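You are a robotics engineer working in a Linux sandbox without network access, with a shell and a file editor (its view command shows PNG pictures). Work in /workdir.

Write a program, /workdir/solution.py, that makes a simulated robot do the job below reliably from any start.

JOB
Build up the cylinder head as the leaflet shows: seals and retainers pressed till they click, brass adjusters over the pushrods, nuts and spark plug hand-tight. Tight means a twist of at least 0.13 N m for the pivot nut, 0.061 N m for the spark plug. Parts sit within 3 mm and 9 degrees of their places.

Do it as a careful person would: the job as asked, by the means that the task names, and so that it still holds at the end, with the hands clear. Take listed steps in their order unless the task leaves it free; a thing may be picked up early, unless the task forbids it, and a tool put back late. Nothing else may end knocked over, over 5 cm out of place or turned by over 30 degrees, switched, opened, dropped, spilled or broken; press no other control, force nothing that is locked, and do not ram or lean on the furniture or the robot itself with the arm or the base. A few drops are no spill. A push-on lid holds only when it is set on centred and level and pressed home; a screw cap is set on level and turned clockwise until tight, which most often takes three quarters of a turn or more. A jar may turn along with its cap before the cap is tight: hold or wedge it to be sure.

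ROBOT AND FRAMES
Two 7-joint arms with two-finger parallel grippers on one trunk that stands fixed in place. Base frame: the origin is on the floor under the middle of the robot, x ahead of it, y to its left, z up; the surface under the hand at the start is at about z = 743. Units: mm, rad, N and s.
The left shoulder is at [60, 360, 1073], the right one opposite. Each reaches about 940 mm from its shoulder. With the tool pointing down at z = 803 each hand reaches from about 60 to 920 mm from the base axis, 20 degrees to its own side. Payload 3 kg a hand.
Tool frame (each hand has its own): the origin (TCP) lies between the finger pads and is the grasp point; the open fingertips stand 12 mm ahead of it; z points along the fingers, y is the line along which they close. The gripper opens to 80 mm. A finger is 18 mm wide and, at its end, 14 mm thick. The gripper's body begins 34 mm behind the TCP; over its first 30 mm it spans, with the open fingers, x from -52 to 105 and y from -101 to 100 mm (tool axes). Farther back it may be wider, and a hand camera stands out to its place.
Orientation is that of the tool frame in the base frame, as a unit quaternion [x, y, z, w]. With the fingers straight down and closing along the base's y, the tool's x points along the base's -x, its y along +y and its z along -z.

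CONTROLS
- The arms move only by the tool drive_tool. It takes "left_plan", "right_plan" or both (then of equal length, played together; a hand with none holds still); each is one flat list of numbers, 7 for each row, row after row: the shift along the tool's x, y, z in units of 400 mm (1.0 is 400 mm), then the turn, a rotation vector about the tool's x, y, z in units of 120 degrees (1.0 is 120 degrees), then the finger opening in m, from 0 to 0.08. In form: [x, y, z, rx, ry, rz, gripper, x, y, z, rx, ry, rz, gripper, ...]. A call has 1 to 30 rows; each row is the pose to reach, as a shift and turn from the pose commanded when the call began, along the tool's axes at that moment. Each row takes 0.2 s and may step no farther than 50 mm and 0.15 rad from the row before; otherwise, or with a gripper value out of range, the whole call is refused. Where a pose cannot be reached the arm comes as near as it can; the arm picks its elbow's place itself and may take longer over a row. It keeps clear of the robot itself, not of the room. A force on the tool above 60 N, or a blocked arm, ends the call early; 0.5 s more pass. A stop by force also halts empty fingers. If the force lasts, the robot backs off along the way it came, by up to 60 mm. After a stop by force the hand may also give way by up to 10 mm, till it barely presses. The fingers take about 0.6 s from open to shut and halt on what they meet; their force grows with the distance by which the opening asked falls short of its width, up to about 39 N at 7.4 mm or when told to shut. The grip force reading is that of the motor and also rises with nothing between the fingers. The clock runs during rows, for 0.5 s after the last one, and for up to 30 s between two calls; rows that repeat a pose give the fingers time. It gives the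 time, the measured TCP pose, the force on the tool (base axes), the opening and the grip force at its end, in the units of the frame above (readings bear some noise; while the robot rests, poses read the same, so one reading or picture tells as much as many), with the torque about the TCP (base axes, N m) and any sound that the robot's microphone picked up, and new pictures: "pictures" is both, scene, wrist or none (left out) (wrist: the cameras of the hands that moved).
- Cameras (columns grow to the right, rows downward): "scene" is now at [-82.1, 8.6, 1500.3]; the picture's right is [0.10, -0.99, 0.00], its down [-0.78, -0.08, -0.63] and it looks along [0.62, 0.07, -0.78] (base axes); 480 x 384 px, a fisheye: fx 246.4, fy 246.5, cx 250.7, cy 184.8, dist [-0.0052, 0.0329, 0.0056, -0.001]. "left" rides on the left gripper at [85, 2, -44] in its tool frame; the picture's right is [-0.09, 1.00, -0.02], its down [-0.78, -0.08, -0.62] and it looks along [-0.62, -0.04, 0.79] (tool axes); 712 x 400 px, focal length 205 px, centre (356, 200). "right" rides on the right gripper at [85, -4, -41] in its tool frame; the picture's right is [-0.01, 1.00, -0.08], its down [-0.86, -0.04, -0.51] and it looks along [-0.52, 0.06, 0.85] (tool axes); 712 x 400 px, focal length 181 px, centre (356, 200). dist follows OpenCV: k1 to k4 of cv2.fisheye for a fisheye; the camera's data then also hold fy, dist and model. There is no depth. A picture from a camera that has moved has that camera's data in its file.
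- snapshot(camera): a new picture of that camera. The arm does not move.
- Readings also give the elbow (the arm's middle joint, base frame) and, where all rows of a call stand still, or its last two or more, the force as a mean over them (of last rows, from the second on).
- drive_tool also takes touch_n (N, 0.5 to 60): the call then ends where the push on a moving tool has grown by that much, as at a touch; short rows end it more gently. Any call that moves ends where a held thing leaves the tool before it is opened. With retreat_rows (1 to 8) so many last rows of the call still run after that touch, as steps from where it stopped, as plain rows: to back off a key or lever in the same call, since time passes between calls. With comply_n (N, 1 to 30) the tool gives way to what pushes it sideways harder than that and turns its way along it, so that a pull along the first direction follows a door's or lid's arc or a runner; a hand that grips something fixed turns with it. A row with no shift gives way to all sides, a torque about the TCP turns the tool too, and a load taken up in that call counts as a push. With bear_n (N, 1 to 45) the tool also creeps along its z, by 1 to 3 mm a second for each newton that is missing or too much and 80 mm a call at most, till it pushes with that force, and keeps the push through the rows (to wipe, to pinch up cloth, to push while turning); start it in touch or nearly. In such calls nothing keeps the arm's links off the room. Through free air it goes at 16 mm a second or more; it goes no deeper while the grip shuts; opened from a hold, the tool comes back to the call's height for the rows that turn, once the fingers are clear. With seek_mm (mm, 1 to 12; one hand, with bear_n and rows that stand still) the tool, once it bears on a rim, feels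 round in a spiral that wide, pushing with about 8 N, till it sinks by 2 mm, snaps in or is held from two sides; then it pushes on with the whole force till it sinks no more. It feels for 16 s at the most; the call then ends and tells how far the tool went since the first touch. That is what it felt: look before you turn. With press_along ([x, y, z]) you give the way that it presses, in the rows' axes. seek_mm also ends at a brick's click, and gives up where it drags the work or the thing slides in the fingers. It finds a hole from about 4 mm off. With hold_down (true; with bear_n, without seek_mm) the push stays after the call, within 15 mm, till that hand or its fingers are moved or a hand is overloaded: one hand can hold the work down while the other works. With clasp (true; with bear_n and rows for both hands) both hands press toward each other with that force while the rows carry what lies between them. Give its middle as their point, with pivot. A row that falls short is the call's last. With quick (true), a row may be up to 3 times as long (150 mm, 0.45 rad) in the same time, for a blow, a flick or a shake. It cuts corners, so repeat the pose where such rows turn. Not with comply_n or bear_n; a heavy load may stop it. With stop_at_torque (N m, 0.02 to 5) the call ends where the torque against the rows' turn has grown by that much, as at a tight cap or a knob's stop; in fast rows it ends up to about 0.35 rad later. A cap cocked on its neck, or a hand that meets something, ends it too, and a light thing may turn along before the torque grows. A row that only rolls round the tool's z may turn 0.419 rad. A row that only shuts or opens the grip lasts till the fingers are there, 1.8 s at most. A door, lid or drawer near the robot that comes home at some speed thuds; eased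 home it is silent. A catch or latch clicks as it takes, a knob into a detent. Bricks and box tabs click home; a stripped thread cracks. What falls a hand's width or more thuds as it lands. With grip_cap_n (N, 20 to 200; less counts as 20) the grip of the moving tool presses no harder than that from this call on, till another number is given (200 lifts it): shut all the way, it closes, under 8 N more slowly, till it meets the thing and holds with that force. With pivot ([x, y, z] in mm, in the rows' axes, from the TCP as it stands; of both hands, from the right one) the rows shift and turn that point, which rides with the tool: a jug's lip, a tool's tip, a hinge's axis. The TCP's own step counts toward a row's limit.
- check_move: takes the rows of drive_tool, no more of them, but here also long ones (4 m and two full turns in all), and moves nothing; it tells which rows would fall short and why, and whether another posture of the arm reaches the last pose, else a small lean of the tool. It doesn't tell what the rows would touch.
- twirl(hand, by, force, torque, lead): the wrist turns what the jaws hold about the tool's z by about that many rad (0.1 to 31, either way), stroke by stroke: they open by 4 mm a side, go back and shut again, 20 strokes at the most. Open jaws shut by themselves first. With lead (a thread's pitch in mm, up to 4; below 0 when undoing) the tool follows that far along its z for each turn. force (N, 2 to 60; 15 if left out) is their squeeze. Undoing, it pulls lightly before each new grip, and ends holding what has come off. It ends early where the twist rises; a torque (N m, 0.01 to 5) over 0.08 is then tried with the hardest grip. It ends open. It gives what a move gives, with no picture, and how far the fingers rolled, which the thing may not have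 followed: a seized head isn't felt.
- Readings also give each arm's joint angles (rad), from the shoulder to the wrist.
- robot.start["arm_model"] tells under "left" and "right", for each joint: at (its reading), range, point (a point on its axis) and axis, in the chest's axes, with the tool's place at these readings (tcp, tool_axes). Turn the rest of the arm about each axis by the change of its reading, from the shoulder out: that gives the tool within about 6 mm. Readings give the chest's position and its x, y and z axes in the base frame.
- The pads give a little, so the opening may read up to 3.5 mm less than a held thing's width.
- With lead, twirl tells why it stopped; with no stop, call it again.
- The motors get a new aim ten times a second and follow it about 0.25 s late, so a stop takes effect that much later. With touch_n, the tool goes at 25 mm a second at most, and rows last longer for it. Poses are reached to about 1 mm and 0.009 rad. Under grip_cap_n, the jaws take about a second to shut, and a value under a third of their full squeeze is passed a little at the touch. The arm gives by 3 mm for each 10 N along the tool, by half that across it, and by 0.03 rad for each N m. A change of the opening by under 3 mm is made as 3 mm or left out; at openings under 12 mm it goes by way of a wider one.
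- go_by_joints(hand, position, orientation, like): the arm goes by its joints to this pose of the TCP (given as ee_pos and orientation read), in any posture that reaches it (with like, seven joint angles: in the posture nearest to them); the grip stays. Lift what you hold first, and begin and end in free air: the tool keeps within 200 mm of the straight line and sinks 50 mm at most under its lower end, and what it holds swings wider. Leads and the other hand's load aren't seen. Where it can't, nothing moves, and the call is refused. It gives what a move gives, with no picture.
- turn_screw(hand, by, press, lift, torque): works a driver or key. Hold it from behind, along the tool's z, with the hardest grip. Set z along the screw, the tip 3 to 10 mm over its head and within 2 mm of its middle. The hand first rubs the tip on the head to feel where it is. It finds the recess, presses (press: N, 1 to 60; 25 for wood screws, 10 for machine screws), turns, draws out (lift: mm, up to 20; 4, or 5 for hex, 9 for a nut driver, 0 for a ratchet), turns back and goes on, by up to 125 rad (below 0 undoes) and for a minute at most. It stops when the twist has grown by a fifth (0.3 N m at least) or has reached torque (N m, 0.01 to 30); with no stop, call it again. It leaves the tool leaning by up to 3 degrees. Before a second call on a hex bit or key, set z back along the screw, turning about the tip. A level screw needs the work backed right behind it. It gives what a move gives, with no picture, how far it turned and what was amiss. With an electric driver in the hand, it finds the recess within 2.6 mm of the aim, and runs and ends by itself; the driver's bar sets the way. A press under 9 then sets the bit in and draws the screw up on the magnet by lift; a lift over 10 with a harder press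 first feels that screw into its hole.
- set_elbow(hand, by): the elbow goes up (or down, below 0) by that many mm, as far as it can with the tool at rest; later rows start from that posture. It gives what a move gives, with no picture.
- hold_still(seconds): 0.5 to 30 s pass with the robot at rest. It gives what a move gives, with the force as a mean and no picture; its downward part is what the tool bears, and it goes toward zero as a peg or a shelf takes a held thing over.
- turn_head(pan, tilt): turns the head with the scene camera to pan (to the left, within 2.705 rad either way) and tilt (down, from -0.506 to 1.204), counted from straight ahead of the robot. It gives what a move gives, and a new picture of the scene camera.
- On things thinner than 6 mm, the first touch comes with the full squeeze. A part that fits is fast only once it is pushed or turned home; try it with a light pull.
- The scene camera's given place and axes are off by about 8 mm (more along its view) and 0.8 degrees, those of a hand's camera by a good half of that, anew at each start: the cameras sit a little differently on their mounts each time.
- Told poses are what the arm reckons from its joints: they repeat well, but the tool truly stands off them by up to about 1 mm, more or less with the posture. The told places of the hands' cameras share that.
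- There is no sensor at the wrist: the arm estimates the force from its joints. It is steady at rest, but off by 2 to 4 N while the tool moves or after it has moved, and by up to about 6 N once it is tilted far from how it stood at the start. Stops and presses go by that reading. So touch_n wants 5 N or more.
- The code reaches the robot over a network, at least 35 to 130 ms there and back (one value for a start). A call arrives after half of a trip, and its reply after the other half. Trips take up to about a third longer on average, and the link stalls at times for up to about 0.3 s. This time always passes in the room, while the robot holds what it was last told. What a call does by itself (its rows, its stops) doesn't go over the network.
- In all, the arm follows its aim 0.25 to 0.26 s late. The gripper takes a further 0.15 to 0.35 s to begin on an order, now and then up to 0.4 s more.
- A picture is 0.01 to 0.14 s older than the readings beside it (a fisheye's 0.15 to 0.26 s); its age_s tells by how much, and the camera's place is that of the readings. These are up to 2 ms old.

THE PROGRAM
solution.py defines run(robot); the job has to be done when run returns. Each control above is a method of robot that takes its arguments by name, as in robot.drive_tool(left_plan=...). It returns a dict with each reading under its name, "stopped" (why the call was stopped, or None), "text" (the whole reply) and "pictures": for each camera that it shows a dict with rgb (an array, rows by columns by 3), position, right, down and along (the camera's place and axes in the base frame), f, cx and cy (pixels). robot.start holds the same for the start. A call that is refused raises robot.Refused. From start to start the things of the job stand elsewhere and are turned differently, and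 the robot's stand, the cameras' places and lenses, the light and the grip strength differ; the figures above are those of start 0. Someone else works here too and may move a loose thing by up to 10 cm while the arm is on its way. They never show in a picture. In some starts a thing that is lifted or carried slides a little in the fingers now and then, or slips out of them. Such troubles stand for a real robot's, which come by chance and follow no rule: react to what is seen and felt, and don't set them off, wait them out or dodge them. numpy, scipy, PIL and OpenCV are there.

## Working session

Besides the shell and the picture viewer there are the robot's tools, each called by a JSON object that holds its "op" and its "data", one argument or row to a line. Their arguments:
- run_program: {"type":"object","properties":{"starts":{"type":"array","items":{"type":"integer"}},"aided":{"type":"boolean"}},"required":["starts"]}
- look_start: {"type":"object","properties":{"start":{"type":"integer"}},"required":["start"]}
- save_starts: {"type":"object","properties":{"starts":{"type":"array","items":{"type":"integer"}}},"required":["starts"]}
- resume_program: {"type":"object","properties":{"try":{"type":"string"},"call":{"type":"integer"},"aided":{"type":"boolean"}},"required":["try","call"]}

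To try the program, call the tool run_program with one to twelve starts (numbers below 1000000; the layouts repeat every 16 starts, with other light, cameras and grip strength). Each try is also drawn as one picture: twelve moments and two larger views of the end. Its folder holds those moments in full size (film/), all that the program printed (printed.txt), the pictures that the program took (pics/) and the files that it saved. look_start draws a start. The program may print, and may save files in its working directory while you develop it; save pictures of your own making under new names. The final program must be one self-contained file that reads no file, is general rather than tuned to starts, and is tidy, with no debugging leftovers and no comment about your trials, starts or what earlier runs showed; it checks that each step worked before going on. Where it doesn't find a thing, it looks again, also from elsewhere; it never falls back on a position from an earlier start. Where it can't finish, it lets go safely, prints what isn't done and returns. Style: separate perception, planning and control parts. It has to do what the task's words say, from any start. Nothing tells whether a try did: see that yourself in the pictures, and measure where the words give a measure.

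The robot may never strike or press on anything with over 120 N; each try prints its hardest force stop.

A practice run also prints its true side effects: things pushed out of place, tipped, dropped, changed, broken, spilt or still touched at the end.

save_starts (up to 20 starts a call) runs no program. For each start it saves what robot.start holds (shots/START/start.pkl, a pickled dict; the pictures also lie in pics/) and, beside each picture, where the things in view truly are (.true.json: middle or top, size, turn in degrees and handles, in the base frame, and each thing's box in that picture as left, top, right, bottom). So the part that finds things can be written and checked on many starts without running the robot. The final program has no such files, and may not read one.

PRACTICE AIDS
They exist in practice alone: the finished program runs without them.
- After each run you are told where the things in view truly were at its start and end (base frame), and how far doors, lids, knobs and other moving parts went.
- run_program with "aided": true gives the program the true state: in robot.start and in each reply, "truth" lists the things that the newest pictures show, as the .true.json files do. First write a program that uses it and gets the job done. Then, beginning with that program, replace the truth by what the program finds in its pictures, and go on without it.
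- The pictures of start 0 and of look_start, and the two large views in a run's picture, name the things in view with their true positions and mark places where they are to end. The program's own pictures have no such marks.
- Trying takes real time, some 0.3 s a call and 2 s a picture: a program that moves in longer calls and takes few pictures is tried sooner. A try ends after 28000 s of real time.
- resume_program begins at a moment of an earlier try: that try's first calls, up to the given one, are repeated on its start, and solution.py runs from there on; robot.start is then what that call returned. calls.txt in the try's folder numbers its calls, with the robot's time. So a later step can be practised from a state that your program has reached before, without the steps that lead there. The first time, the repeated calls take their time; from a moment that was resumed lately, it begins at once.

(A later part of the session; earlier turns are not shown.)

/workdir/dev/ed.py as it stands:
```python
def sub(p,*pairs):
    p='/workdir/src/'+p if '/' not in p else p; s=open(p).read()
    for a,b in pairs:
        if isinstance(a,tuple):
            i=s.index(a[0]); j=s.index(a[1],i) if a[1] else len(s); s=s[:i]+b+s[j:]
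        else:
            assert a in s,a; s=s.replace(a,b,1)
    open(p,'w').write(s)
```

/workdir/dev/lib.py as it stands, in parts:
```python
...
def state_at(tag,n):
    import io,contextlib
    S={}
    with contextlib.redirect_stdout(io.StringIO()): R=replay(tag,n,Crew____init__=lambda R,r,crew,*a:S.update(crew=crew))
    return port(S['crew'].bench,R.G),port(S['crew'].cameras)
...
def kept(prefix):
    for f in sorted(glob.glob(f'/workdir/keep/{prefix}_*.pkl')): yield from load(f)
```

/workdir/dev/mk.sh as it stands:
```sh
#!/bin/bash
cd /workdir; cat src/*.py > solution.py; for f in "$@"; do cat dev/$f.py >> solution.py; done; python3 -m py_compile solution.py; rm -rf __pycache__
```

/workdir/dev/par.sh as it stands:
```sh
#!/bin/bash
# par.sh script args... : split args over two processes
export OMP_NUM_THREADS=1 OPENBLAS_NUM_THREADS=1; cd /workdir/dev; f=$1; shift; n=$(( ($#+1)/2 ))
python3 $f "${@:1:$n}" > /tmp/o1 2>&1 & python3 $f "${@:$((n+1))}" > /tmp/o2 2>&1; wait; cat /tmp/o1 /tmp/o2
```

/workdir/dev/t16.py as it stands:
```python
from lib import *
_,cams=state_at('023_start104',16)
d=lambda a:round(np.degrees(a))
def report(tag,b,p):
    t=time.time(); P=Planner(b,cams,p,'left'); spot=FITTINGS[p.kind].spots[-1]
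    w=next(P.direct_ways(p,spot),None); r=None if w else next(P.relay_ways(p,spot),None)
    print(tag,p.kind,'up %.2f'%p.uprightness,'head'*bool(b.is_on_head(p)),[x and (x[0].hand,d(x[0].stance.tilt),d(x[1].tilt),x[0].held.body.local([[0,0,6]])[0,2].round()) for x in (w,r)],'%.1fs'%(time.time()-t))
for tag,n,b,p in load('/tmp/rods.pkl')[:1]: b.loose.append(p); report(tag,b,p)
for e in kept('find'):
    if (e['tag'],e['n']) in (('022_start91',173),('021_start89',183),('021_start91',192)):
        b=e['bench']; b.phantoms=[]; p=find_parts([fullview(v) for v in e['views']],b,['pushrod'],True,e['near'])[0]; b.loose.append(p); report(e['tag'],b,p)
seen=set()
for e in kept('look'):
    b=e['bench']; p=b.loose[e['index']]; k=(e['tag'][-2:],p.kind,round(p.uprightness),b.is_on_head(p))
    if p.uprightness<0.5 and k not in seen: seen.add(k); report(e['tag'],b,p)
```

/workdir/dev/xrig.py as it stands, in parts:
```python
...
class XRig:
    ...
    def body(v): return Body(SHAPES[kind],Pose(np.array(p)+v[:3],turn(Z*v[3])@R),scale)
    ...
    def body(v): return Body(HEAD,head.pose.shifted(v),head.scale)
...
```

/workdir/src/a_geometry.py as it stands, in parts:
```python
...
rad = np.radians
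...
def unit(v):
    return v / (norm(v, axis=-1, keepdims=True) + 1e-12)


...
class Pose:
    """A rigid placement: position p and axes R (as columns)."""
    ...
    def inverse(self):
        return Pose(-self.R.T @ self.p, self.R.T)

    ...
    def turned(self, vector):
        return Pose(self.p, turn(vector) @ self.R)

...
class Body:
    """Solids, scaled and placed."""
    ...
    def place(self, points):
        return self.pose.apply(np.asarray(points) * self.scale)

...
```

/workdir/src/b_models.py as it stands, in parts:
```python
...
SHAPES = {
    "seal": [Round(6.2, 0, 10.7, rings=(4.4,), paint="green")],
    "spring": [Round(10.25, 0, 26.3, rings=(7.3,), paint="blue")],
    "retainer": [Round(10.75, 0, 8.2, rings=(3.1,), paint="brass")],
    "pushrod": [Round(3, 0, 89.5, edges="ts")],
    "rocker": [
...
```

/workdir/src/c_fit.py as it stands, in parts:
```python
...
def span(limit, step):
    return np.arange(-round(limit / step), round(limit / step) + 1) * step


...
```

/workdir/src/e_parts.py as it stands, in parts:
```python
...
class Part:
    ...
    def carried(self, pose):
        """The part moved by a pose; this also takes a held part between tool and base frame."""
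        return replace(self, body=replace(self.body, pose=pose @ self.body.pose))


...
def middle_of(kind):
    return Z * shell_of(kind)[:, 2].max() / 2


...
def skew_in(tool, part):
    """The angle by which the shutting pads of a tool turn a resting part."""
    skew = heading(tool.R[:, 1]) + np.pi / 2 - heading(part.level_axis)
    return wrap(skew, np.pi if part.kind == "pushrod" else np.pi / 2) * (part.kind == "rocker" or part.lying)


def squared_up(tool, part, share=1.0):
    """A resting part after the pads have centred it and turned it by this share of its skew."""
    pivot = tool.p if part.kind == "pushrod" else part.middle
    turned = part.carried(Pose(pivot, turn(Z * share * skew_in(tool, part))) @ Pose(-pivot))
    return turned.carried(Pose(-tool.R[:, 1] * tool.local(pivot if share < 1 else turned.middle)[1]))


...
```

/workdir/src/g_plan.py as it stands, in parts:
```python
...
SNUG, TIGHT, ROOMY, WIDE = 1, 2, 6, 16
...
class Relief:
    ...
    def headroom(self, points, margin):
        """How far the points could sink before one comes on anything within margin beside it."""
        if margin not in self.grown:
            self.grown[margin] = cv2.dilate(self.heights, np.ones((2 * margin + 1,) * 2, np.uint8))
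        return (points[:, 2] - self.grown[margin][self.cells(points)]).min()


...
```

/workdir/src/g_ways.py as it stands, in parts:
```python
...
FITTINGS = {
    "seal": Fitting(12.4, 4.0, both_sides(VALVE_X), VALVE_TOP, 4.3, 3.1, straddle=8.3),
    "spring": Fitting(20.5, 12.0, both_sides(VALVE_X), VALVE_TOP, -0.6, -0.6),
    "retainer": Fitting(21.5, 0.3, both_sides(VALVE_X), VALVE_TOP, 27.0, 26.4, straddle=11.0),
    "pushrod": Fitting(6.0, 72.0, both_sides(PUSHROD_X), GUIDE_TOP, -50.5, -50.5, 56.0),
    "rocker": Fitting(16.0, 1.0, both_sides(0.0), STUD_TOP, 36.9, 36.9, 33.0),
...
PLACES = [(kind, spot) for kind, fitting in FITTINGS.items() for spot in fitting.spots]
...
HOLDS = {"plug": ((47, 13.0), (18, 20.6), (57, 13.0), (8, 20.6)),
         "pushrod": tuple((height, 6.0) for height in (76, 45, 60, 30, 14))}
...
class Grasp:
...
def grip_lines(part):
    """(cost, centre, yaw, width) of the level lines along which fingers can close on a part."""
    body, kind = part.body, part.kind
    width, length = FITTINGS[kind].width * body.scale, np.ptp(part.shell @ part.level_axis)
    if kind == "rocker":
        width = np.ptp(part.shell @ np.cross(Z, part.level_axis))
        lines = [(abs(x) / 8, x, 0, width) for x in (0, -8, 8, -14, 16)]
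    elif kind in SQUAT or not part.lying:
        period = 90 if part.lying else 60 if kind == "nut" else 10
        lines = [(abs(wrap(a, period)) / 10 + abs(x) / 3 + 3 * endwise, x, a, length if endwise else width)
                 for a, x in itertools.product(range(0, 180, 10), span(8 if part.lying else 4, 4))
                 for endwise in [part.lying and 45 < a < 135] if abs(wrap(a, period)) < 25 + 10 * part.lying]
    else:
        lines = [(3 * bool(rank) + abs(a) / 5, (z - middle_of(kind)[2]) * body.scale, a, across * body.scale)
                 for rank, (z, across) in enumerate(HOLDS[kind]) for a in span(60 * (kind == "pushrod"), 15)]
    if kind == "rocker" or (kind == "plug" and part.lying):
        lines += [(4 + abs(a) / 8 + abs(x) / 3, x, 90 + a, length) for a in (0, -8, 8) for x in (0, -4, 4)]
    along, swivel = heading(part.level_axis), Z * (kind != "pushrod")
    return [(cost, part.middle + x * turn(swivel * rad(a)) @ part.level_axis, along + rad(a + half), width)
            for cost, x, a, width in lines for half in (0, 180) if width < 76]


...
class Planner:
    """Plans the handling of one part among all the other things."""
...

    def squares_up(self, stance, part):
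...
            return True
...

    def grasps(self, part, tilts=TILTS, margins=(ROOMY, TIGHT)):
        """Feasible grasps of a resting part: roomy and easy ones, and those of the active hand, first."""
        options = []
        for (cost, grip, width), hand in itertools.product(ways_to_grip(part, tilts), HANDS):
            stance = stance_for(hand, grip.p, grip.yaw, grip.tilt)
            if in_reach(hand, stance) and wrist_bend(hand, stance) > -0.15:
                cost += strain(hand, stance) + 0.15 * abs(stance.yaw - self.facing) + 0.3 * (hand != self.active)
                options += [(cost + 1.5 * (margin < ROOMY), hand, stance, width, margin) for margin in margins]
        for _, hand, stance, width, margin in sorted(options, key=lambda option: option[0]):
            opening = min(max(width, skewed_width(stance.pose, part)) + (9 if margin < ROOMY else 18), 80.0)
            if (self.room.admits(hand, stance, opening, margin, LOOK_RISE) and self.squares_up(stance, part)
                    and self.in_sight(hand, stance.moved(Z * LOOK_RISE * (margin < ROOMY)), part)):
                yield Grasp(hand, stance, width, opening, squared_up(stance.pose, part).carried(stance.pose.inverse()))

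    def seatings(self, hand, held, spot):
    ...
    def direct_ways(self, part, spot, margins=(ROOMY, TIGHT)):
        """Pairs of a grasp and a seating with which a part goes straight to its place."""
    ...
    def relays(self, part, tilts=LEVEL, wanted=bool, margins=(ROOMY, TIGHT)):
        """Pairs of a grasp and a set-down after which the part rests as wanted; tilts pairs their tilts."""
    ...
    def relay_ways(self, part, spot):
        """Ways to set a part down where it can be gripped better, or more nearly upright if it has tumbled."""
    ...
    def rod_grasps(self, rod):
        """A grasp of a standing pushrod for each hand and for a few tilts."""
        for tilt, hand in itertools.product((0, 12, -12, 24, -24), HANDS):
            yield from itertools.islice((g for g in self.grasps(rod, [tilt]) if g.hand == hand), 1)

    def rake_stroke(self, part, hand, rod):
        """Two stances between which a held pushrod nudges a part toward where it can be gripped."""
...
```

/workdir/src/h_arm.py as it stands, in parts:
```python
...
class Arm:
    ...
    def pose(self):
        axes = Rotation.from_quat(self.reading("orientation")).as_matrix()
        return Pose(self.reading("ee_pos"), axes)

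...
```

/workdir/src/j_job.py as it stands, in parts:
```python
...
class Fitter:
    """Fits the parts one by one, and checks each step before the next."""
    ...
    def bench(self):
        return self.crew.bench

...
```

View /workdir/v/b.png

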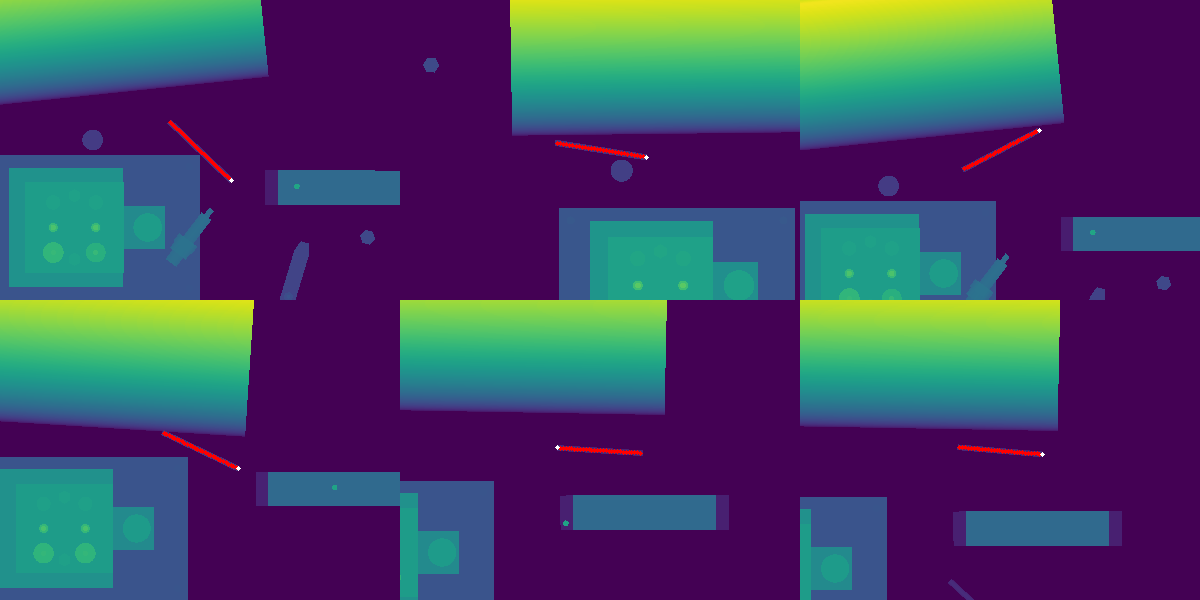

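```bash
cd /workdir/dev && export OMP_NUM_THREADS=1 OPENBLAS_NUM_THREADS=1 && cat > x.py <<'E'
from ed import sub
sub('g_ways.py',
(('    def squares_up(','    def grasps('),'''    def squares_up(self, stance, part):
        """Whether the shutting fingers can swing a pushrod nearly square to them; other parts are short enough."""
        skew = abs(skew_in(stance.pose, part))
        if part.kind != "pushrod" or skew < 0.1:
            return True
        swept = [squared_up(stance.pose, part, angle / skew).shell for angle in np.arange(0, skew - 0.2, rad(15))]
        return abs(stance.tilt) < rad(25) and self.room.relief.headroom(np.concatenate(swept), 0) > -4

'''))
E
python3 x.py; cat > t23.py <<'E'
from lib import *
_,cams=state_at('023_start104',16)
d=lambda a:round(np.degrees(a))
for tag,n,b,p in kept('rods'):
    t=time.time(); P=Planner(b,cams,p,'left'); spot=FITTINGS[p.kind].spots[-1]
    w=next(P.direct_ways(p,spot),None); q=None if w else next(P.relay_ways(p,spot),None); s=None if w or q else next(P.relays(p,margins=[SNUG]),None) or next(P.relays(p,margins=[0]),None)
    k=None
    if not (w or q):
        k=next(((g.hand,unit(st[1].p-st[0].p).round(2)) for rod in b.loose if rod.is_standing_rod for g in Planner(b,cams,rod,'left').rod_grasps(rod) if (st:=P.rake_stroke(p,g.hand,g.held))),'no stroke' if any(r.is_standing_rod for r in b.loose) else 'no rod')
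    print(tag,n,[x and (x[0].hand,d(x[0].stance.tilt),'skew',d(skew_in(x[0].stance.pose,p)),round(x[0].opening),'down',d(x[1].tilt)) for x in (w,q,s)],k,'%.0fs'%(time.time()-t))
E
python3 t23.py; ./par.sh t9.py 0 3 4 5 7 8 9 10 11 12 13 14 18 33 38 > /tmp/t9_new.txt; python3 t16.py > /tmp/t16_new.txt 2>&1; for f in t9 t16; do diff <(sed -E 's/[0-9.]+s//g' /tmp/${f}_old.txt) <(sed -E 's/[0-9.]+s//g' /tmp/${f}_new.txt) | cut -c1-260; done; head -3 /tmp/t9_new.txt | cut -c1-300
```

```text
021_start53 160 [None, None, ('right', -12, 'skew', 15, 20, 'down', -12)] no stroke 4s
021_start81 182 [None, None, None] no stroke 2s
021_start81 486 [None, None, None] no rod 1s
021_start81 666 [None, None, None] no stroke 4s
021_start85 142 [None, ('right', 0, 'skew', 0, 24, 'down', -3), None] None 1s
021_start89 183 [None, ('left', -24, 'skew', 15, 29, 'down', -21), None] None 1s
021_start91 192 [None, ('right', 6, 'skew', 0, 15, 'down', 6), None] None 1s
022_start53 162 [None, None, None] ('right', array([-0.79, -0.62,  0.  ])) 1s
022_start89 139 [None, ('right', 0, 'skew', 0, 24, 'down', -21), None] None 1s
022_start89 219 [None, None, None] no rod 1s
022_start91 173 [None, ('left', 0, 'skew', 0, 24, 'down', -1), None] None 1s
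022_start97 207 [None, ('left', 0, 'skew', 0, 24, 'down', 1), None] None 1s
025_start111 199 [None, ('right', -18, 'skew', -15, 20, 'down', -18), None] None 1s
025_start89 167 [None, ('right', 0, 'skew', -60, 52, 'down', 0), None] None 1s
025_start89 302 [None, ('left', 0, 'skew', 0, 24, 'down', 0), None] None 1s
025_start89 307 [None, None, None] no rod 1s
025_start98 196 [None, None, None] no stroke 2s
025_start99 199 [None, ('right', 0, 'skew', 0, 24, 'down', -16), None] None 1s
7c7
< 9 [250.  16.] 1.00 : [nut [83. -1.] 12rake left yaw 0 dir 75]
---
> 9 [250.  16.] 1.00 : [nut [83. -1.] 12rake left yaw 0 dir 75] ()
2c2
< 021_start89 pushrod up -0.00  [None, ('right', 12, 12, np.float64(61.0))] 
---
> 021_start89 pushrod up -0.00  [None, ('left', -24, -21, np.float64(73.0))] 
4c4
< 022_start91 pushrod up -0.02  [None, ('left', 0, 1, np.float64(45.0))] 
---
> 022_start91 pushrod up -0.02  [None, ('left', 0, -1, np.float64(30.0))] 
6c6
< 021_start76 seal up -0.00  [None, ('right', 45, -21, np.float64(2.0))] 
---
> 021_start76 seal up -0.00  [None, ('left', -21, 45, np.float64(3.0))] 
16c16
< 021_start92 seal up -0.00  [None, ('right', 45, -21, np.float64(2.0))] 
---
> 021_start92 seal up -0.00  [None, ('left', -21, 45, np.float64(3.0))] 
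18c18
< 021_start95 seal up -0.00  [None, ('left', 0, 0, np.float64(5.0))] 
---
> 021_start95 seal up -0.00  [None, ('left', -21, 45, np.float64(3.0))] 
24c24
< 022_start76 nut up -0.00  [None, ('left', 0, 0, np.float64(6.0))] 
---
> 022_start76 nut up -0.00  [None, ('right', -18, 45, np.float64(5.0))] 
38c38
< 025_start98 spring up 0.00  [None, ('left', -12, -12, np.float64(13.0))] 
---
> 025_start98 spring up 0.00  [None, ('right', -21, 45, np.float64(7.0))] 
0 [251.  16.] 1.00 0.21s: [roc [-143.  -48.] relay R21/0>0W[-161.  161.]]
3 [250.  16.] 1.00 0.19s: [nut [ 71. 112.] 0rake right yaw 15 dir 30]
4 [250.  16.] 1.00 0.19s: 
```

```bash
cd /workdir/dev && export OMP_NUM_THREADS=1 OPENBLAS_NUM_THREADS=1 && cat > x.py <<'E'
from ed import sub
sub('g_ways.py',
(('        swept = [squared_up','    def grasps('),'''        swept = [squared_up(stance.pose, part, angle / skew) for angle in np.arange(0, skew - 0.2, rad(15))]
        rooms = [self.room.relief.headroom(turned.shell, 0) for turned in swept]
        return abs(stance.tilt) < rad(25) and min(rooms) > min(rooms[0], 0) - 3

'''),
('3 * bool(rank) + abs(a) / 5,','3 * bool(rank) + 6 * bool(a) + abs(a) / 5,'),
('''        lines = [(3 * bool(rank) + 6 * bool(a) + abs(a) / 5, (z - middle_of(kind)[2]) * body.scale, a, across * body.scale)
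                 for rank, (z, across) in enumerate(HOLDS[kind]) for a in span(60 * (kind == "pushrod"), 15)]
''','''        holds = (np.array(HOLDS[kind]) - (middle_of(kind)[2], 0)) * body.scale
        lines = [(3 * bool(rank) + 6 * bool(a) + abs(a) / 5, x, a, across)
                 for rank, (x, across) in enumerate(holds) for a in span(60 * (kind == "pushrod"), 15)]
'''),
('''                yield Grasp(hand, stance, width, opening, squared_up(stance.pose, part).carried(stance.pose.inverse()))
''','''                gripped = squared_up(stance.pose, part) if part.kind == "pushrod" else part
                yield Grasp(hand, stance, width, opening, gripped.carried(stance.pose.inverse()))
'''))
E
python3 x.py; python3 t23.py | grep -E "025|183"; python3 t16.py > /tmp/t16_new.txt 2>&1; diff <(sed -E 's/[0-9.]+s//g' /tmp/t16_old.txt) <(sed -E 's/[0-9.]+s//g' /tmp/t16_new.txt) | cut -c1-200; ./mk.sh rec; cat r19.py; NEW=1 ./par.sh r19.py 024_start103 024_start107 | cut -c1-400
```

```text
021_start89 183 [None, ('right', 12, 'skew', 0, 15, 'down', 12), None] None 1s
025_start111 199 [None, ('right', -18, 'skew', -15, 20, 'down', -18), None] None 1s
025_start89 167 [None, ('right', 0, 'skew', -60, 52, 'down', 0), None] None 1s
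025_start89 302 [None, ('left', 0, 'skew', 0, 24, 'down', 0), None] None 1s
025_start89 307 [None, None, None] no rod 1s
025_start98 196 [None, ('right', -6, 'skew', -15, 20, 'down', 10), None] None 1s
025_start99 199 [None, ('right', 0, 'skew', 0, 24, 'down', -16), None] None 1s
4c4
< 022_start91 pushrod up -0.02  [None, ('left', 0, 1, np.float64(45.0))] 
---
> 022_start91 pushrod up -0.02  [None, ('left', 0, -1, np.float64(30.0))] 
from lib import *
os.environ['NEW']='1'
for tag in sys.argv[1:]:
    R=replay(tag); print('==',tag,'replayed to',R.n,'of',len(R.log))
== 024_start103 replayed to 16 of 471
seal: a move fell short (None)
== 024_start107 replayed to 21 of 562
```

```bash
cd /workdir/dev && export OMP_NUM_THREADS=1 OPENBLAS_NUM_THREADS=1 && ./par.sh r19.py 023_start101 023_start102 | cut -c1-300; cat all.py; cat > rods.py <<'E'

PLACES[:]=[p for p in PLACES]
_persist=Fitter.persist
def _only_rods(self,kind,spot):
    if kind=='pushrod': return _persist(self,kind,spot)
    if kind in ('seal','spring','retainer'):
        self.bench.fitted.append(Part('nut',Body(SHAPES['nut'],Pose(self.bench.head.place([0,0,-40])))))
Fitter.persist=_only_rods
Fitter.missing=lambda self:['pushrod']*(2-sum(p.kind=='pushrod' for p in self.bench.loose+self.bench.fitted))
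_hem=Fitter.hemmed_in
Fitter.hemmed_in=lambda self:[p for p in _hem(self) if p.kind=='pushrod']
MOST_REPEATS=2
E
./mk.sh drop all rods rec
```

```text
== 023_start101 replayed to 68 of 311
nut: a move fell short (None)
nut: a move fell short (None)
== 023_start102 replayed to 330 of 368

def _mode(robot): return 1
```

{"op": "run_program", "data": {
  "starts": [89,98,111,112,113,115,116,117,118,119],
  "aided": true
}}

```text
start 89: the program ran to its end; ended at 172 s after 55 calls; force stops 0; side effects: none; picture: runs/026_start89/film.png
truly, at the start (base frame, mm): valve spring middle [438.0, 129.0, 746.0], turned -169.0 degrees; pushrod middle [674.0, -56.0, 780.0], turned 92.0 degrees; rocker arm middle [424.0, 361.0, 742.0], turned 176.0 degrees; valve spring middle [395.0, 213.0, 746.0], turned 61.0 degrees; pushrod middle [703.0, -125.0, 780.0], turned 104.0 degrees; rocker arm middle [565.0, -117.0, 742.0], turned 43.0 degrees; stem seal middle [424.0, 67.0, 739.0], turned -8.0 degrees; spring retainer middle [745.0, -38.0, 738.0], turned -103.0 degrees; pivot nut middle [368.0, 152.0, 740.0], turned 64.0 degrees; stem seal middle [469.0, 479.0, 739.0], turned -58.0 degrees; spring retainer middle [449.0, 8.0, 738.0], turned 160.0 degrees; spark plug middle [490.0, -116.0, 744.0], turned -34.0 degrees; leaflet middle [846.0, 91.0, 859.0], turned -77.0 degrees
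truly, at the end (base frame, mm): valve spring middle [438.0, 129.0, 746.0], turned -169.0 degrees; pushrod middle [617.0, 153.0, 807.0], turned 96.0 degrees; rocker arm middle [424.0, 361.0, 742.0], turned 176.0 degrees; valve spring middle [395.0, 213.0, 746.0], turned 61.0 degrees; pushrod middle [626.0, 112.0, 807.0], turned -106.0 degrees; rocker arm middle [565.0, -117.0, 742.0], turned 43.0 degrees; stem seal middle [424.0, 67.0, 739.0], turned -8.0 degrees; spring retainer middle [745.0, -38.0, 738.0], turned -103.0 degrees; pivot nut middle [368.0, 152.0, 740.0], turned 64.0 degrees; stem seal middle [469.0, 479.0, 739.0], turned -58.0 degrees; spring retainer middle [449.0, 8.0, 738.0], turned 160.0 degrees; spark plug middle [490.0, -116.0, 744.0], turned -34.0 degrees
DROP 6 pushrod: the pushrod slipped out of the fingers
The cylinder head is built up.

start 98: the program ran to its end; ended at 181 s after 61 calls; force stops 0; side effects: none; picture: runs/026_start98/film.png
truly, at the start (base frame, mm): valve spring middle [459.0, -18.0, 758.0], turned -85.0 degrees; pushrod middle [681.0, -164.0, 794.0], turned 105.0 degrees; rocker arm middle [463.0, 328.0, 753.0], turned -36.0 degrees; valve spring middle [355.0, 71.0, 758.0], turned 63.0 degrees; pushrod middle [694.0, -213.0, 794.0], turned 105.0 degrees; rocker arm middle [493.0, 194.0, 753.0], turned -157.0 degrees; stem seal middle [578.0, -111.0, 750.0], turned 156.0 degrees; spring retainer middle [535.0, 142.0, 748.0], turned 42.0 degrees; pivot nut middle [417.0, 125.0, 751.0], turned 31.0 degrees; stem seal middle [578.0, 161.0, 750.0], turned -121.0 degrees; spring retainer middle [589.0, 276.0, 748.0], turned 35.0 degrees; pivot nut middle [497.0, -76.0, 751.0], turned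 -15.0 degrees; spark plug middle [771.0, -237.0, 755.0], turned -95.0 degrees; leaflet middle [775.0, 93.0, 869.0], turned -75.0 degrees
truly, at the end (base frame, mm): valve spring middle [459.0, -18.0, 758.0], turned -85.0 degrees; pushrod middle [617.0, 23.0, 822.0], turned 59.0 degrees; rocker arm middle [463.0, 328.0, 753.0], turned -36.0 degrees; valve spring middle [355.0, 71.0, 758.0], turned 63.0 degrees; pushrod middle [606.0, 67.0, 822.0], turned 110.0 degrees; rocker arm middle [493.0, 194.0, 753.0], turned -157.0 degrees; stem seal middle [578.0, -111.0, 750.0], turned 156.0 degrees; pivot nut middle [417.0, 125.0, 751.0], turned 31.0 degrees; spring retainer middle [589.0, 276.0, 748.0], turned 35.0 degrees; pivot nut middle [497.0, -76.0, 751.0], turned -15.0 degrees; spark plug middle [771.0, -237.0, 755.0], turned -95.0 degrees
DROP 6 pushrod: the pushrod slipped out of the fingers
The cylinder head is built up.

start 111: the program ran to its end; ended at 184 s after 62 calls; force stops 0; side effects: none; picture: runs/026_start111/film.png
truly, at the start (base frame, mm): valve spring middle [449.0, -63.0, 757.0], turned -173.0 degrees; pushrod middle [641.0, -304.0, 791.0], turned 88.0 degrees; rocker arm middle [453.0, -138.0, 753.0], turned 79.0 degrees; valve spring middle [522.0, 91.0, 757.0], turned -81.0 degrees; pushrod middle [639.0, -352.0, 791.0], turned 88.0 degrees; rocker arm middle [668.0, 57.0, 753.0], turned -156.0 degrees; stem seal middle [410.0, 195.0, 750.0], turned -35.0 degrees; pivot nut middle [395.0, 85.0, 751.0], turned 161.0 degrees; stem seal middle [496.0, -406.0, 750.0], turned 116.0 degrees; spring retainer middle [435.0, -189.0, 749.0], turned 86.0 degrees; pivot nut middle [556.0, 139.0, 751.0], turned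 -17.0 degrees; spark plug middle [451.0, -367.0, 754.0], turned -169.0 degrees; leaflet middle [808.0, -67.0, 875.0], turned -95.0 degrees
truly, at the end (base frame, mm): valve spring middle [449.0, -63.0, 757.0], turned -173.0 degrees; pushrod middle [632.0, -103.0, 818.0], turned 177.0 degrees; rocker arm middle [453.0, -138.0, 753.0], turned 79.0 degrees; valve spring middle [522.0, 91.0, 757.0], turned -81.0 degrees; pushrod middle [633.0, -60.0, 818.0], turned 85.0 degrees; rocker arm middle [668.0, 57.0, 753.0], turned -156.0 degrees; stem seal middle [410.0, 195.0, 750.0], turned -35.0 degrees; spring retainer middle [471.0, 291.0, 749.0], turned 172.0 degrees; pivot nut middle [395.0, 85.0, 751.0], turned 161.0 degrees; spring retainer middle [435.0, -189.0, 749.0], turned 86.0 degrees; pivot nut middle [556.0, 139.0, 751.0], turned -17.0 degrees; spark plug middle [451.0, -367.0, 754.0], turned -169.0 degrees
DROP 7 pushrod: the pushrod slipped out of the fingers
The cylinder head is built up.

start 112: the program ran to its end; ended at 172 s after 58 calls; force stops 0; side effects: none; picture: runs/026_start112/film.png
truly, at the start (base frame, mm): valve spring middle [592.0, 136.0, 757.0], turned -175.0 degrees; pushrod middle [610.0, -399.0, 792.0], turned 81.0 degrees; rocker arm middle [459.0, -197.0, 752.0], turned -168.0 degrees; valve spring middle [583.0, 79.0, 757.0], turned 162.0 degrees; pushrod middle [602.0, -448.0, 792.0], turned 81.0 degrees; rocker arm middle [489.0, -491.0, 752.0], turned 91.0 degrees; stem seal middle [685.0, -46.0, 749.0], turned -167.0 degrees; spring retainer middle [410.0, -453.0, 748.0], turned 67.0 degrees; pivot nut middle [487.0, -112.0, 750.0], turned -60.0 degrees; stem seal middle [438.0, -243.0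, 749.0], turned 70.0 degrees; spring retainer middle [642.0, 17.0, 748.0], turned -92.0 degrees; pivot nut middle [684.0, -13.0, 750.0], turned -133.0 degrees; spark plug middle [391.0, -372.0, 754.0], turned 16.0 degrees
truly, at the end (base frame, mm): valve spring middle [592.0, 136.0, 757.0], turned -175.0 degrees; pushrod middle [635.0, -156.0, 820.0], turned 82.0 degrees; rocker arm middle [459.0, -197.0, 752.0], turned -168.0 degrees; valve spring middle [583.0, 79.0, 757.0], turned 162.0 degrees; pushrod middle [628.0, -199.0, 820.0], turned -70.0 degrees; rocker arm middle [489.0, -491.0, 752.0], turned 91.0 degrees; stem seal middle [685.0, -46.0, 749.0], turned -167.0 degrees; spring retainer middle [410.0, -453.0, 748.0], turned 67.0 degrees; pivot nut middle [487.0, -112.0, 750.0], turned -60.0 degrees; stem seal middle [438.0, -243.0, 749.0], turned 70.0 degrees; spring retainer middle [642.0, 17.0, 748.0], turned -92.0 degrees; pivot nut middle [684.0, -13.0, 750.0], turned -133.0 degrees; spark plug middle [391.0, -372.0, 754.0], turned 16.0 degrees
DROP 4 pushrod: the pushrod slipped out of the fingers
The cylinder head is built up.

start 113: the program ran to its end; ended at 207 s after 81 calls; force stops 0; side effects: none; picture: runs/026_start113/film.png
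truly, at the start (base frame, mm): valve spring middle [364.0, 186.0, 749.0], turned -50.0 degrees; pushrod middle [546.0, -192.0, 786.0], turned 92.0 degrees; rocker arm middle [320.0, -147.0, 745.0], turned -171.0 degrees; valve spring middle [600.0, -12.0, 749.0], turned 30.0 degrees; pushrod middle [549.0, -244.0, 786.0], turned 92.0 degrees; rocker arm middle [283.0, 263.0, 745.0], turned -103.0 degrees; stem seal middle [471.0, -244.0, 741.0], turned 67.0 degrees; spring retainer middle [436.0, 257.0, 740.0], turned -80.0 degrees; pivot nut middle [469.0, -137.0, 742.0], turned -84.0 degrees; stem seal middle [500.0, 224.0, 741.0], turned 12.0 degrees; spring retainer middle [610.0, 70.0, 740.0], turned 47.0 degrees; pivot nut middle [707.0, 264.0, 742.0], turned 54.0 degrees; spark plug middle [623.0, -350.0, 746.0], turned -177.0 degrees; leaflet middle [740.0, -10.0, 859.0], turned -87.0 degrees
truly, at the end (base frame, mm): valve spring middle [364.0, 186.0, 749.0], turned -50.0 degrees; pushrod middle [523.0, 50.0, 815.0], turned 95.0 degrees; rocker arm middle [320.0, -147.0, 745.0], turned -171.0 degrees; valve spring middle [600.0, -12.0, 749.0], turned 30.0 degrees; pushrod middle [525.0, 4.0, 815.0], turned 2.0 degrees; rocker arm middle [283.0, 263.0, 745.0], turned -103.0 degrees; stem seal middle [464.0, -245.0, 741.0], turned 67.0 degrees; spring retainer middle [436.0, 257.0, 740.0], turned -80.0 degrees; pivot nut middle [469.0, -137.0, 742.0], turned -84.0 degrees; stem seal middle [500.0, 224.0, 741.0], turned 12.0 degrees; spring retainer middle [610.0, 70.0, 740.0], turned 47.0 degrees; pivot nut middle [707.0, 264.0, 742.0], turned 54.0 degrees; spark plug middle [623.0, -350.0, 746.0], turned -177.0 degrees
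DROP 6 pushrod: the pushrod slipped out of the fingers
The cylinder head is built up.

start 115: the program ran to its end; ended at 204 s after 79 calls; force stops 0; side effects: none; picture: runs/026_start115/film.png
truly, at the start (base frame, mm): valve spring middle [431.0, 25.0, 751.0], turned 43.0 degrees; pushrod middle [661.0, -319.0, 785.0], turned 86.0 degrees; rocker arm middle [449.0, -228.0, 747.0], turned -71.0 degrees; valve spring middle [602.0, 173.0, 751.0], turned -129.0 degrees; pushrod middle [658.0, -367.0, 785.0], turned 86.0 degrees; rocker arm middle [571.0, -439.0, 747.0], turned 58.0 degrees; stem seal middle [540.0, -293.0, 744.0], turned -17.0 degrees; spring retainer middle [465.0, 123.0, 742.0], turned 35.0 degrees; pivot nut middle [712.0, 8.0, 745.0], turned -126.0 degrees; stem seal middle [530.0, -38.0, 744.0], turned 169.0 degrees; spring retainer middle [573.0, -285.0, 742.0], turned -44.0 degrees; pivot nut middle [650.0, 146.0, 745.0], turned -71.0 degrees; spark plug middle [516.0, -405.0, 748.0], turned 1.0 degrees
truly, at the end (base frame, mm): valve spring middle [431.0, 25.0, 751.0], turned 43.0 degrees; pushrod middle [662.0, -75.0, 812.0], turned 82.0 degrees; rocker arm middle [449.0, -228.0, 747.0], turned -71.0 degrees; valve spring middle [602.0, 173.0, 751.0], turned -129.0 degrees; pushrod middle [659.0, -117.0, 812.0], turned -4.0 degrees; rocker arm middle [570.0, -441.0, 747.0], turned 57.0 degrees; stem seal middle [540.0, -293.0, 744.0], turned -17.0 degrees; spring retainer middle [465.0, 123.0, 742.0], turned 35.0 degrees; stem seal middle [530.0, -38.0, 744.0], turned 169.0 degrees; spring retainer middle [573.0, -285.0, 742.0], turned -44.0 degrees; pivot nut middle [650.0, 146.0, 745.0], turned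 -71.0 degrees; spark plug middle [516.0, -405.0, 748.0], turned 1.0 degrees
DROP 5 pushrod: the pushrod slipped out of the fingers
The cylinder head is built up.

start 116: the program ran to its end; ended at 340 s after 116 calls; force stops 0; side effects: none; picture: runs/026_start116/film.png
truly, at the start (base frame, mm): valve spring middle [726.0, -303.0, 754.0], turned 171.0 degrees; pushrod middle [709.0, -360.0, 788.0], turned 96.0 degrees; rocker arm middle [493.0, -186.0, 750.0], turned -139.0 degrees; valve spring middle [507.0, -106.0, 754.0], turned 97.0 degrees; pushrod middle [698.0, -429.0, 788.0], turned 83.0 degrees; rocker arm middle [500.0, -459.0, 750.0], turned -145.0 degrees; spring retainer middle [623.0, 58.0, 745.0], turned -110.0 degrees; pivot nut middle [552.0, -84.0, 748.0], turned 31.0 degrees; stem seal middle [459.0, -344.0, 747.0], turned -128.0 degrees; spring retainer middle [593.0, -564.0, 745.0], turned -14.0 degrees; pivot nut middle [558.0, 10.0, 748.0], turned -115.0 degrees; spark plug middle [470.0, -270.0, 751.0], turned -9.0 degrees
truly, at the end (base frame, mm): valve spring middle [723.0, -333.0, 752.0], turned 175.0 degrees; pushrod middle [683.0, -286.0, 744.0], turned 87.0 degrees; rocker arm middle [493.0, -186.0, 750.0], turned -139.0 degrees; valve spring middle [507.0, -106.0, 754.0], turned 97.0 degrees; pushrod middle [718.0, -139.0, 814.0], turned 93.0 degrees; rocker arm middle [500.0, -459.0, 750.0], turned -145.0 degrees; spring retainer middle [623.0, 58.0, 745.0], turned -110.0 degrees; pivot nut middle [552.0, -84.0, 748.0], turned 31.0 degrees; stem seal middle [459.0, -344.0, 747.0], turned -128.0 degrees; spring retainer middle [593.0, -564.0, 745.0], turned -14.0 degrees; pivot nut middle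 [558.0, 10.0, 748.0], turned -115.0 degrees; spark plug middle [470.0, -270.0, 751.0], turned -9.0 degrees
DROP 7 pushrod: the pushrod slipped out of the fingers
DROP 6 pushrod: the spring slipped out of the fingers
pushrod: it lies where the hands cannot get at it
pushrod: it is nowhere to be seen
pushrod: it lies where the hands cannot get at it
pushrod: it lies where the hands cannot get at it
Stopped: Impasse('the pushrod could not be fitted')
Not done: pushrod, rocker, rocker, nut, nut, plug

start 117: the program ran to its end; ended at 891 s after 342 calls; force stops 0; side effects: vg rocker0 was dropped, not set down; picture: runs/026_start117/film.png
truly, at the start (base frame, mm): valve spring middle [543.0, -18.0, 750.0], turned 2.0 degrees; pushrod middle [706.0, -357.0, 784.0], turned 83.0 degrees; rocker arm middle [621.0, -346.0, 746.0], turned 66.0 degrees; valve spring middle [669.0, 123.0, 750.0], turned -71.0 degrees; pushrod middle [700.0, -405.0, 784.0], turned 83.0 degrees; rocker arm middle [502.0, -159.0, 746.0], turned 2.0 degrees; stem seal middle [547.0, -143.0, 742.0], turned 122.0 degrees; spring retainer middle [606.0, -283.0, 741.0], turned -19.0 degrees; pivot nut middle [647.0, -422.0, 743.0], turned 94.0 degrees; stem seal middle [577.0, 28.0, 742.0], turned 177.0 degrees; pivot nut middle [557.0, -272.0, 743.0], turned 111.0 degrees; spark plug middle [670.0, -246.0, 765.0], turned -44.0 degrees; leaflet middle [912.0, -147.0, 862.0], turned -91.0 degrees
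truly, at the end (base frame, mm): valve spring middle [543.0, -18.0, 750.0], turned 2.0 degrees; pushrod middle [564.0, 127.0, 740.0], turned 173.0 degrees; rocker arm middle [610.0, -329.0, 746.0], turned 54.0 degrees; valve spring middle [669.0, 123.0, 750.0], turned -71.0 degrees; pushrod middle [515.0, -273.0, 740.0], turned 38.0 degrees; rocker arm middle [502.0, -159.0, 746.0], turned 2.0 degrees; stem seal middle [547.0, -143.0, 742.0], turned 122.0 degrees; spring retainer middle [566.0, -262.0, 741.0], turned 50.0 degrees; pivot nut middle [675.0, -370.0, 744.0], turned -13.0 degrees; stem seal middle [577.0, 28.0, 742.0], turned 177.0 degrees; pivot nut middle [554.0, -276.0, 743.0], turned 111.0 degrees; spark plug middle [571.0, -218.0, 747.0], turned -7.0 degrees
DROP 8 pushrod: the pushrod slipped out of the fingers
pushrod: the grip missed
pushrod: the pushrod is not where it was
pushrod: the pushrod is not where it was
DROP 8 pushrod: the plug slipped out of the fingers
DROP 5 pushrod: the rocker slipped out of the fingers
DROP 6 pushrod: the retainer slipped out of the fingers
pushrod: the fingers met something
DROP 9 pushrod: the nut slipped out of the fingers
pushrod: it lies where the hands cannot get at it
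pushrod: the fingers met something
pushrod: the fingers met something
Stopped: Impasse('the pushrod could not be fitted')
Not done: pushrod, pushrod, rocker, rocker, nut, nut, plug

start 118: the program ran to its end; ended at 175 s after 70 calls; force stops 0; side effects: none; picture: runs/026_start118/film.png
truly, at the start (base frame, mm): valve spring middle [645.0, 47.0, 751.0], turned -74.0 degrees; pushrod middle [527.0, -540.0, 784.0], turned 56.0 degrees; rocker arm middle [642.0, -176.0, 747.0], turned 61.0 degrees; valve spring middle [806.0, -229.0, 751.0], turned -122.0 degrees; pushrod middle [501.0, -579.0, 784.0], turned 56.0 degrees; rocker arm middle [726.0, -248.0, 747.0], turned 63.0 degrees; spring retainer middle [707.0, -32.0, 742.0], turned -122.0 degrees; pivot nut middle [763.0, -184.0, 744.0], turned 152.0 degrees; stem seal middle [516.0, -272.0, 743.0], turned 20.0 degrees; spring retainer middle [527.0, -218.0, 742.0], turned -142.0 degrees; pivot nut middle [330.0, -583.0, 744.0], turned 62.0 degrees; spark plug middle [339.0, -526.0, 748.0], turned -108.0 degrees; leaflet middle [805.0, -498.0, 867.0], turned -122.0 degrees
truly, at the end (base frame, mm): valve spring middle [645.0, 47.0, 751.0], turned -74.0 degrees; pushrod middle [628.0, -364.0, 810.0], turned 146.0 degrees; rocker arm middle [642.0, -176.0, 747.0], turned 61.0 degrees; valve spring middle [806.0, -229.0, 751.0], turned -122.0 degrees; pushrod middle [651.0, -330.0, 810.0], turned 51.0 degrees; rocker arm middle [726.0, -248.0, 747.0], turned 63.0 degrees; spring retainer middle [707.0, -32.0, 742.0], turned -122.0 degrees; pivot nut middle [763.0, -184.0, 744.0], turned 152.0 degrees; stem seal middle [516.0, -272.0, 743.0], turned 20.0 degrees; spring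 retainer middle [527.0, -218.0, 742.0], turned -142.0 degrees; pivot nut middle [330.0, -583.0, 744.0], turned 62.0 degrees; spark plug middle [339.0, -526.0, 748.0], turned -108.0 degrees
DROP 6 pushrod: the pushrod slipped out of the fingers
The cylinder head is built up.

start 119: the program ran to its end; ended at 768 s after 319 calls; force stops 0; side effects: none; picture: runs/026_start119/film.png
truly, at the start (base frame, mm): valve spring middle [509.0, 83.0, 752.0], turned -84.0 degrees; pushrod middle [635.0, -382.0, 788.0], turned 81.0 degrees; rocker arm middle [560.0, 165.0, 747.0], turned 166.0 degrees; valve spring middle [635.0, -38.0, 752.0], turned -13.0 degrees; pushrod middle [627.0, -432.0, 788.0], turned 81.0 degrees; rocker arm middle [701.0, -12.0, 747.0], turned 102.0 degrees; stem seal middle [488.0, -224.0, 743.0], turned -131.0 degrees; spring retainer middle [504.0, 182.0, 742.0], turned 164.0 degrees; pivot nut middle [529.0, -326.0, 744.0], turned -165.0 degrees; stem seal middle [826.0, 44.0, 743.0], turned 133.0 degrees; spring retainer middle [694.0, -400.0, 742.0], turned -60.0 degrees; pivot nut middle [454.0, 142.0, 744.0], turned 100.0 degrees; spark plug middle [586.0, -448.0, 748.0], turned 67.0 degrees
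truly, at the end (base frame, mm): valve spring middle [493.0, 24.0, 752.0], turned -83.0 degrees; pushrod middle [657.0, -140.0, 816.0], turned 114.0 degrees; rocker arm middle [560.0, 165.0, 747.0], turned 166.0 degrees; valve spring middle [635.0, -38.0, 752.0], turned -13.0 degrees; pushrod middle [479.0, -54.0, 741.0], turned 37.0 degrees; rocker arm middle [701.0, -12.0, 747.0], turned 102.0 degrees; stem seal middle [488.0, -224.0, 743.0], turned -131.0 degrees; spring retainer middle [504.0, 182.0, 742.0], turned 164.0 degrees; pivot nut middle [529.0, -326.0, 744.0], turned -165.0 degrees; stem seal middle [826.0, 44.0, 743.0], turned 133.0 degrees; spring retainer middle [694.0, -400.0, 742.0], turned -60.0 degrees; pivot nut middle [454.0, 142.0, 744.0], turned 100.0 degrees; spark plug middle [586.0, -448.0, 748.0], turned 67.0 degrees
DROP 6 pushrod: the pushrod slipped out of the fingers
pushrod: the pushrod slipped out of the fingers
pushrod: the pushrod is not where it was
Stopped: Impasse('the pushrod could not be fitted')
Not done: pushrod, rocker, rocker, nut, nut, plug
```

```bash
cd /workdir/dev && export OMP_NUM_THREADS=1 OPENBLAS_NUM_THREADS=1 && cat r29.py; (python3 r29.py 026_start119 0 130 | cut -c1-220 > /tmp/a1 &  python3 r29.py 026_start117 0 400 | cut -c1-220 > /tmp/a2; wait); head -30 /tmp/a1; echo; cat /tmp/a2
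```

```text
from lib import *
tag,n0,n1=sys.argv[1],int(sys.argv[2]),int(sys.argv[3])
def pk(R,r,self,part,grasp):
    if R.n>n0:
        t=true_near(R,part.middle,R.n-1); print(R.n,'pick',grasp.hand,'tilt %.0f yaw %.0f'%(np.degrees(grasp.stance.tilt),np.degrees(grasp.stance.yaw)),'up %.2f'%part.uprightness,'axis %.0f'%np.degrees(heading(part.level_axis)),part.middle.round(),'w %.1f'%grasp.width,self.arm.opening,'| true',t['centre'],t['yaw'],t['foot_top_z'])
def pd(R,r,self,st):
    if R.n>n0: print(R.n,'   put tilt %.0f yaw %.0f'%(np.degrees(st.tilt),np.degrees(st.yaw)),'up after %.2f'%self.bench.loose[-1].uprightness)
replay(tag,n1,Fitter__pick=pk,Fitter__put_down=pd)
19 pick right tilt 0 yaw -10 up 1.00 axis 0 [ 630. -432.  787.] w 6.1 5.3 | true [627.0, -432.0, 788.0] 81.0 [742.0, 834.0]
DROP 6 pushrod: the pushrod slipped out of the fingers
28 pick right tilt 0 yaw -10 up 1.00 axis 0 [ 635. -381.  788.] w 6.1 5.3 | true [635.0, -382.0, 788.0] 81.0 [742.0, 834.0]
42 pick right tilt 12 yaw -26 up 0.04 axis 153 [ 692. -449.  742.] w 6.1 4.3 | true [689.0, -444.0, 741.0] 63.0 [737.0, 744.0]
47    put tilt 10 yaw -53 up after 0.00
58 pick right tilt 0 yaw -53 up 0.00 axis 126 [479. -52. 742.] w 6.1 4.3 | true [479.0, -52.0, 741.0] 36.0 [737.0, 744.0]
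63    put tilt 0 yaw -53 up after -0.00
75 pick right tilt 0 yaw -53 up -0.00 axis 127 [483. -57. 740.] w 6.1 4.3 | true [481.0, -55.0, 741.0] 37.0 [737.0, 744.0]
pushrod: the pushrod slipped out of the fingers
pushrod: the pushrod is not where it was
87 pick right tilt 0 yaw -8 up 1.00 axis -8 [509.  84. 753.] w 20.9 20.4 | true [509.0, 83.0, 752.0] -84.0 [738.0, 765.0]
92    put tilt 0 yaw -8 up after 1.00
96 pick right tilt 0 yaw -8 up 1.00 axis -8 [493.  25. 754.] w 20.9 20.4 | true [493.0, 24.0, 752.0] -84.0 [738.0, 765.0]
101    put tilt 0 yaw -8 up after 1.00
105 pick right tilt 0 yaw -8 up 1.00 axis -8 [492.  25. 753.] w 20.9 20.4 | true [492.0, 24.0, 752.0] -84.0 [738.0, 765.0]
110    put tilt 0 yaw -8 up after 1.00
114 pick right tilt 0 yaw -8 up 1.00 axis -8 [492.  26. 754.] w 20.9 20.4 | true [492.0, 25.0, 752.0] -84.0 [738.0, 765.0]
119    put tilt 0 yaw -8 up after 1.00
123 pick right tilt 0 yaw -8 up 1.00 axis -8 [493.  25. 753.] w 20.9 20.4 | true [493.0, 24.0, 752.0] -84.0 [738.0, 765.0]
128    put tilt 0 yaw -8 up after 1.00

19 pick right tilt 0 yaw -10 up 1.00 axis -0 [ 701. -405.  785.] w 5.8 4.6 | true [700.0, -405.0, 784.0] 83.0 [741.0, 828.0]
DROP 8 pushrod: the pushrod slipped out of the fingers
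28 pick right tilt 0 yaw -10 up 1.00 axis -0 [ 710. -355.  785.] w 5.8 4.6 | true [708.0, -356.0, 784.0] 82.0 [741.0, 828.0]
119    put tilt 0 yaw -7 up after 1.00
pushrod: the grip missed
pushrod: the pushrod is not where it was
pushrod: the pushrod is not where it was
154 pick right tilt 38 yaw -44 up 0.00 axis -44 [ 671. -248.  763.] w 12.5 10.6 | true [670.0, -246.0, 765.0] -44.0 [755.0, 775.0]
DROP 8 pushrod: the plug slipped out of the fingers
181 pick right tilt 6 yaw -24 up 1.00 axis 146 [ 616. -348.  747.] w 15.4 14.7 | true [612.0, -350.0, 746.0] 47.0 [737.0, 755.0]
DROP 5 pushrod: the rocker slipped out of the fingers
208 pick right tilt 0 yaw 73 up 1.00 axis -7 [ 602. -275.  742.] w 20.7 20.2 | true [602.0, -275.0, 741.0] -17.0 [737.0, 745.0]
DROP 6 pushrod: the retainer slipped out of the fingers
pushrod: the fingers met something
267 pick right tilt 0 yaw 10 up 1.00 axis 3 [ 647. -422.  744.] w 13.3 12.9 | true [647.0, -422.0, 743.0] 94.0 [737.0, 750.0]
DROP 9 pushrod: the nut slipped out of the fingers
pushrod: it lies where the hands cannot get at it
310 pick right tilt 0 yaw 21 up -0.00 axis 21 [ 652. -292.  741.] w 5.8 4.4 | true [653.0, -292.0, 740.0] 112.0 [736.0, 744.0]
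315    put tilt 0 yaw -52 up after -0.00
pushrod: the fingers met something
331 pick right tilt 0 yaw -8 up 0.01 axis -6 [599. 122. 741.] w 5.8 4.4 | true [600.0, 122.0, 740.0] 84.0 [736.0, 744.0]
336    put tilt 1 yaw 83 up after 0.00
pushrod: the fingers met something
Stopped: Impasse('the pushrod could not be fitted')
Not done: pushrod, pushrod, rocker, rocker, nut, nut, plug
```

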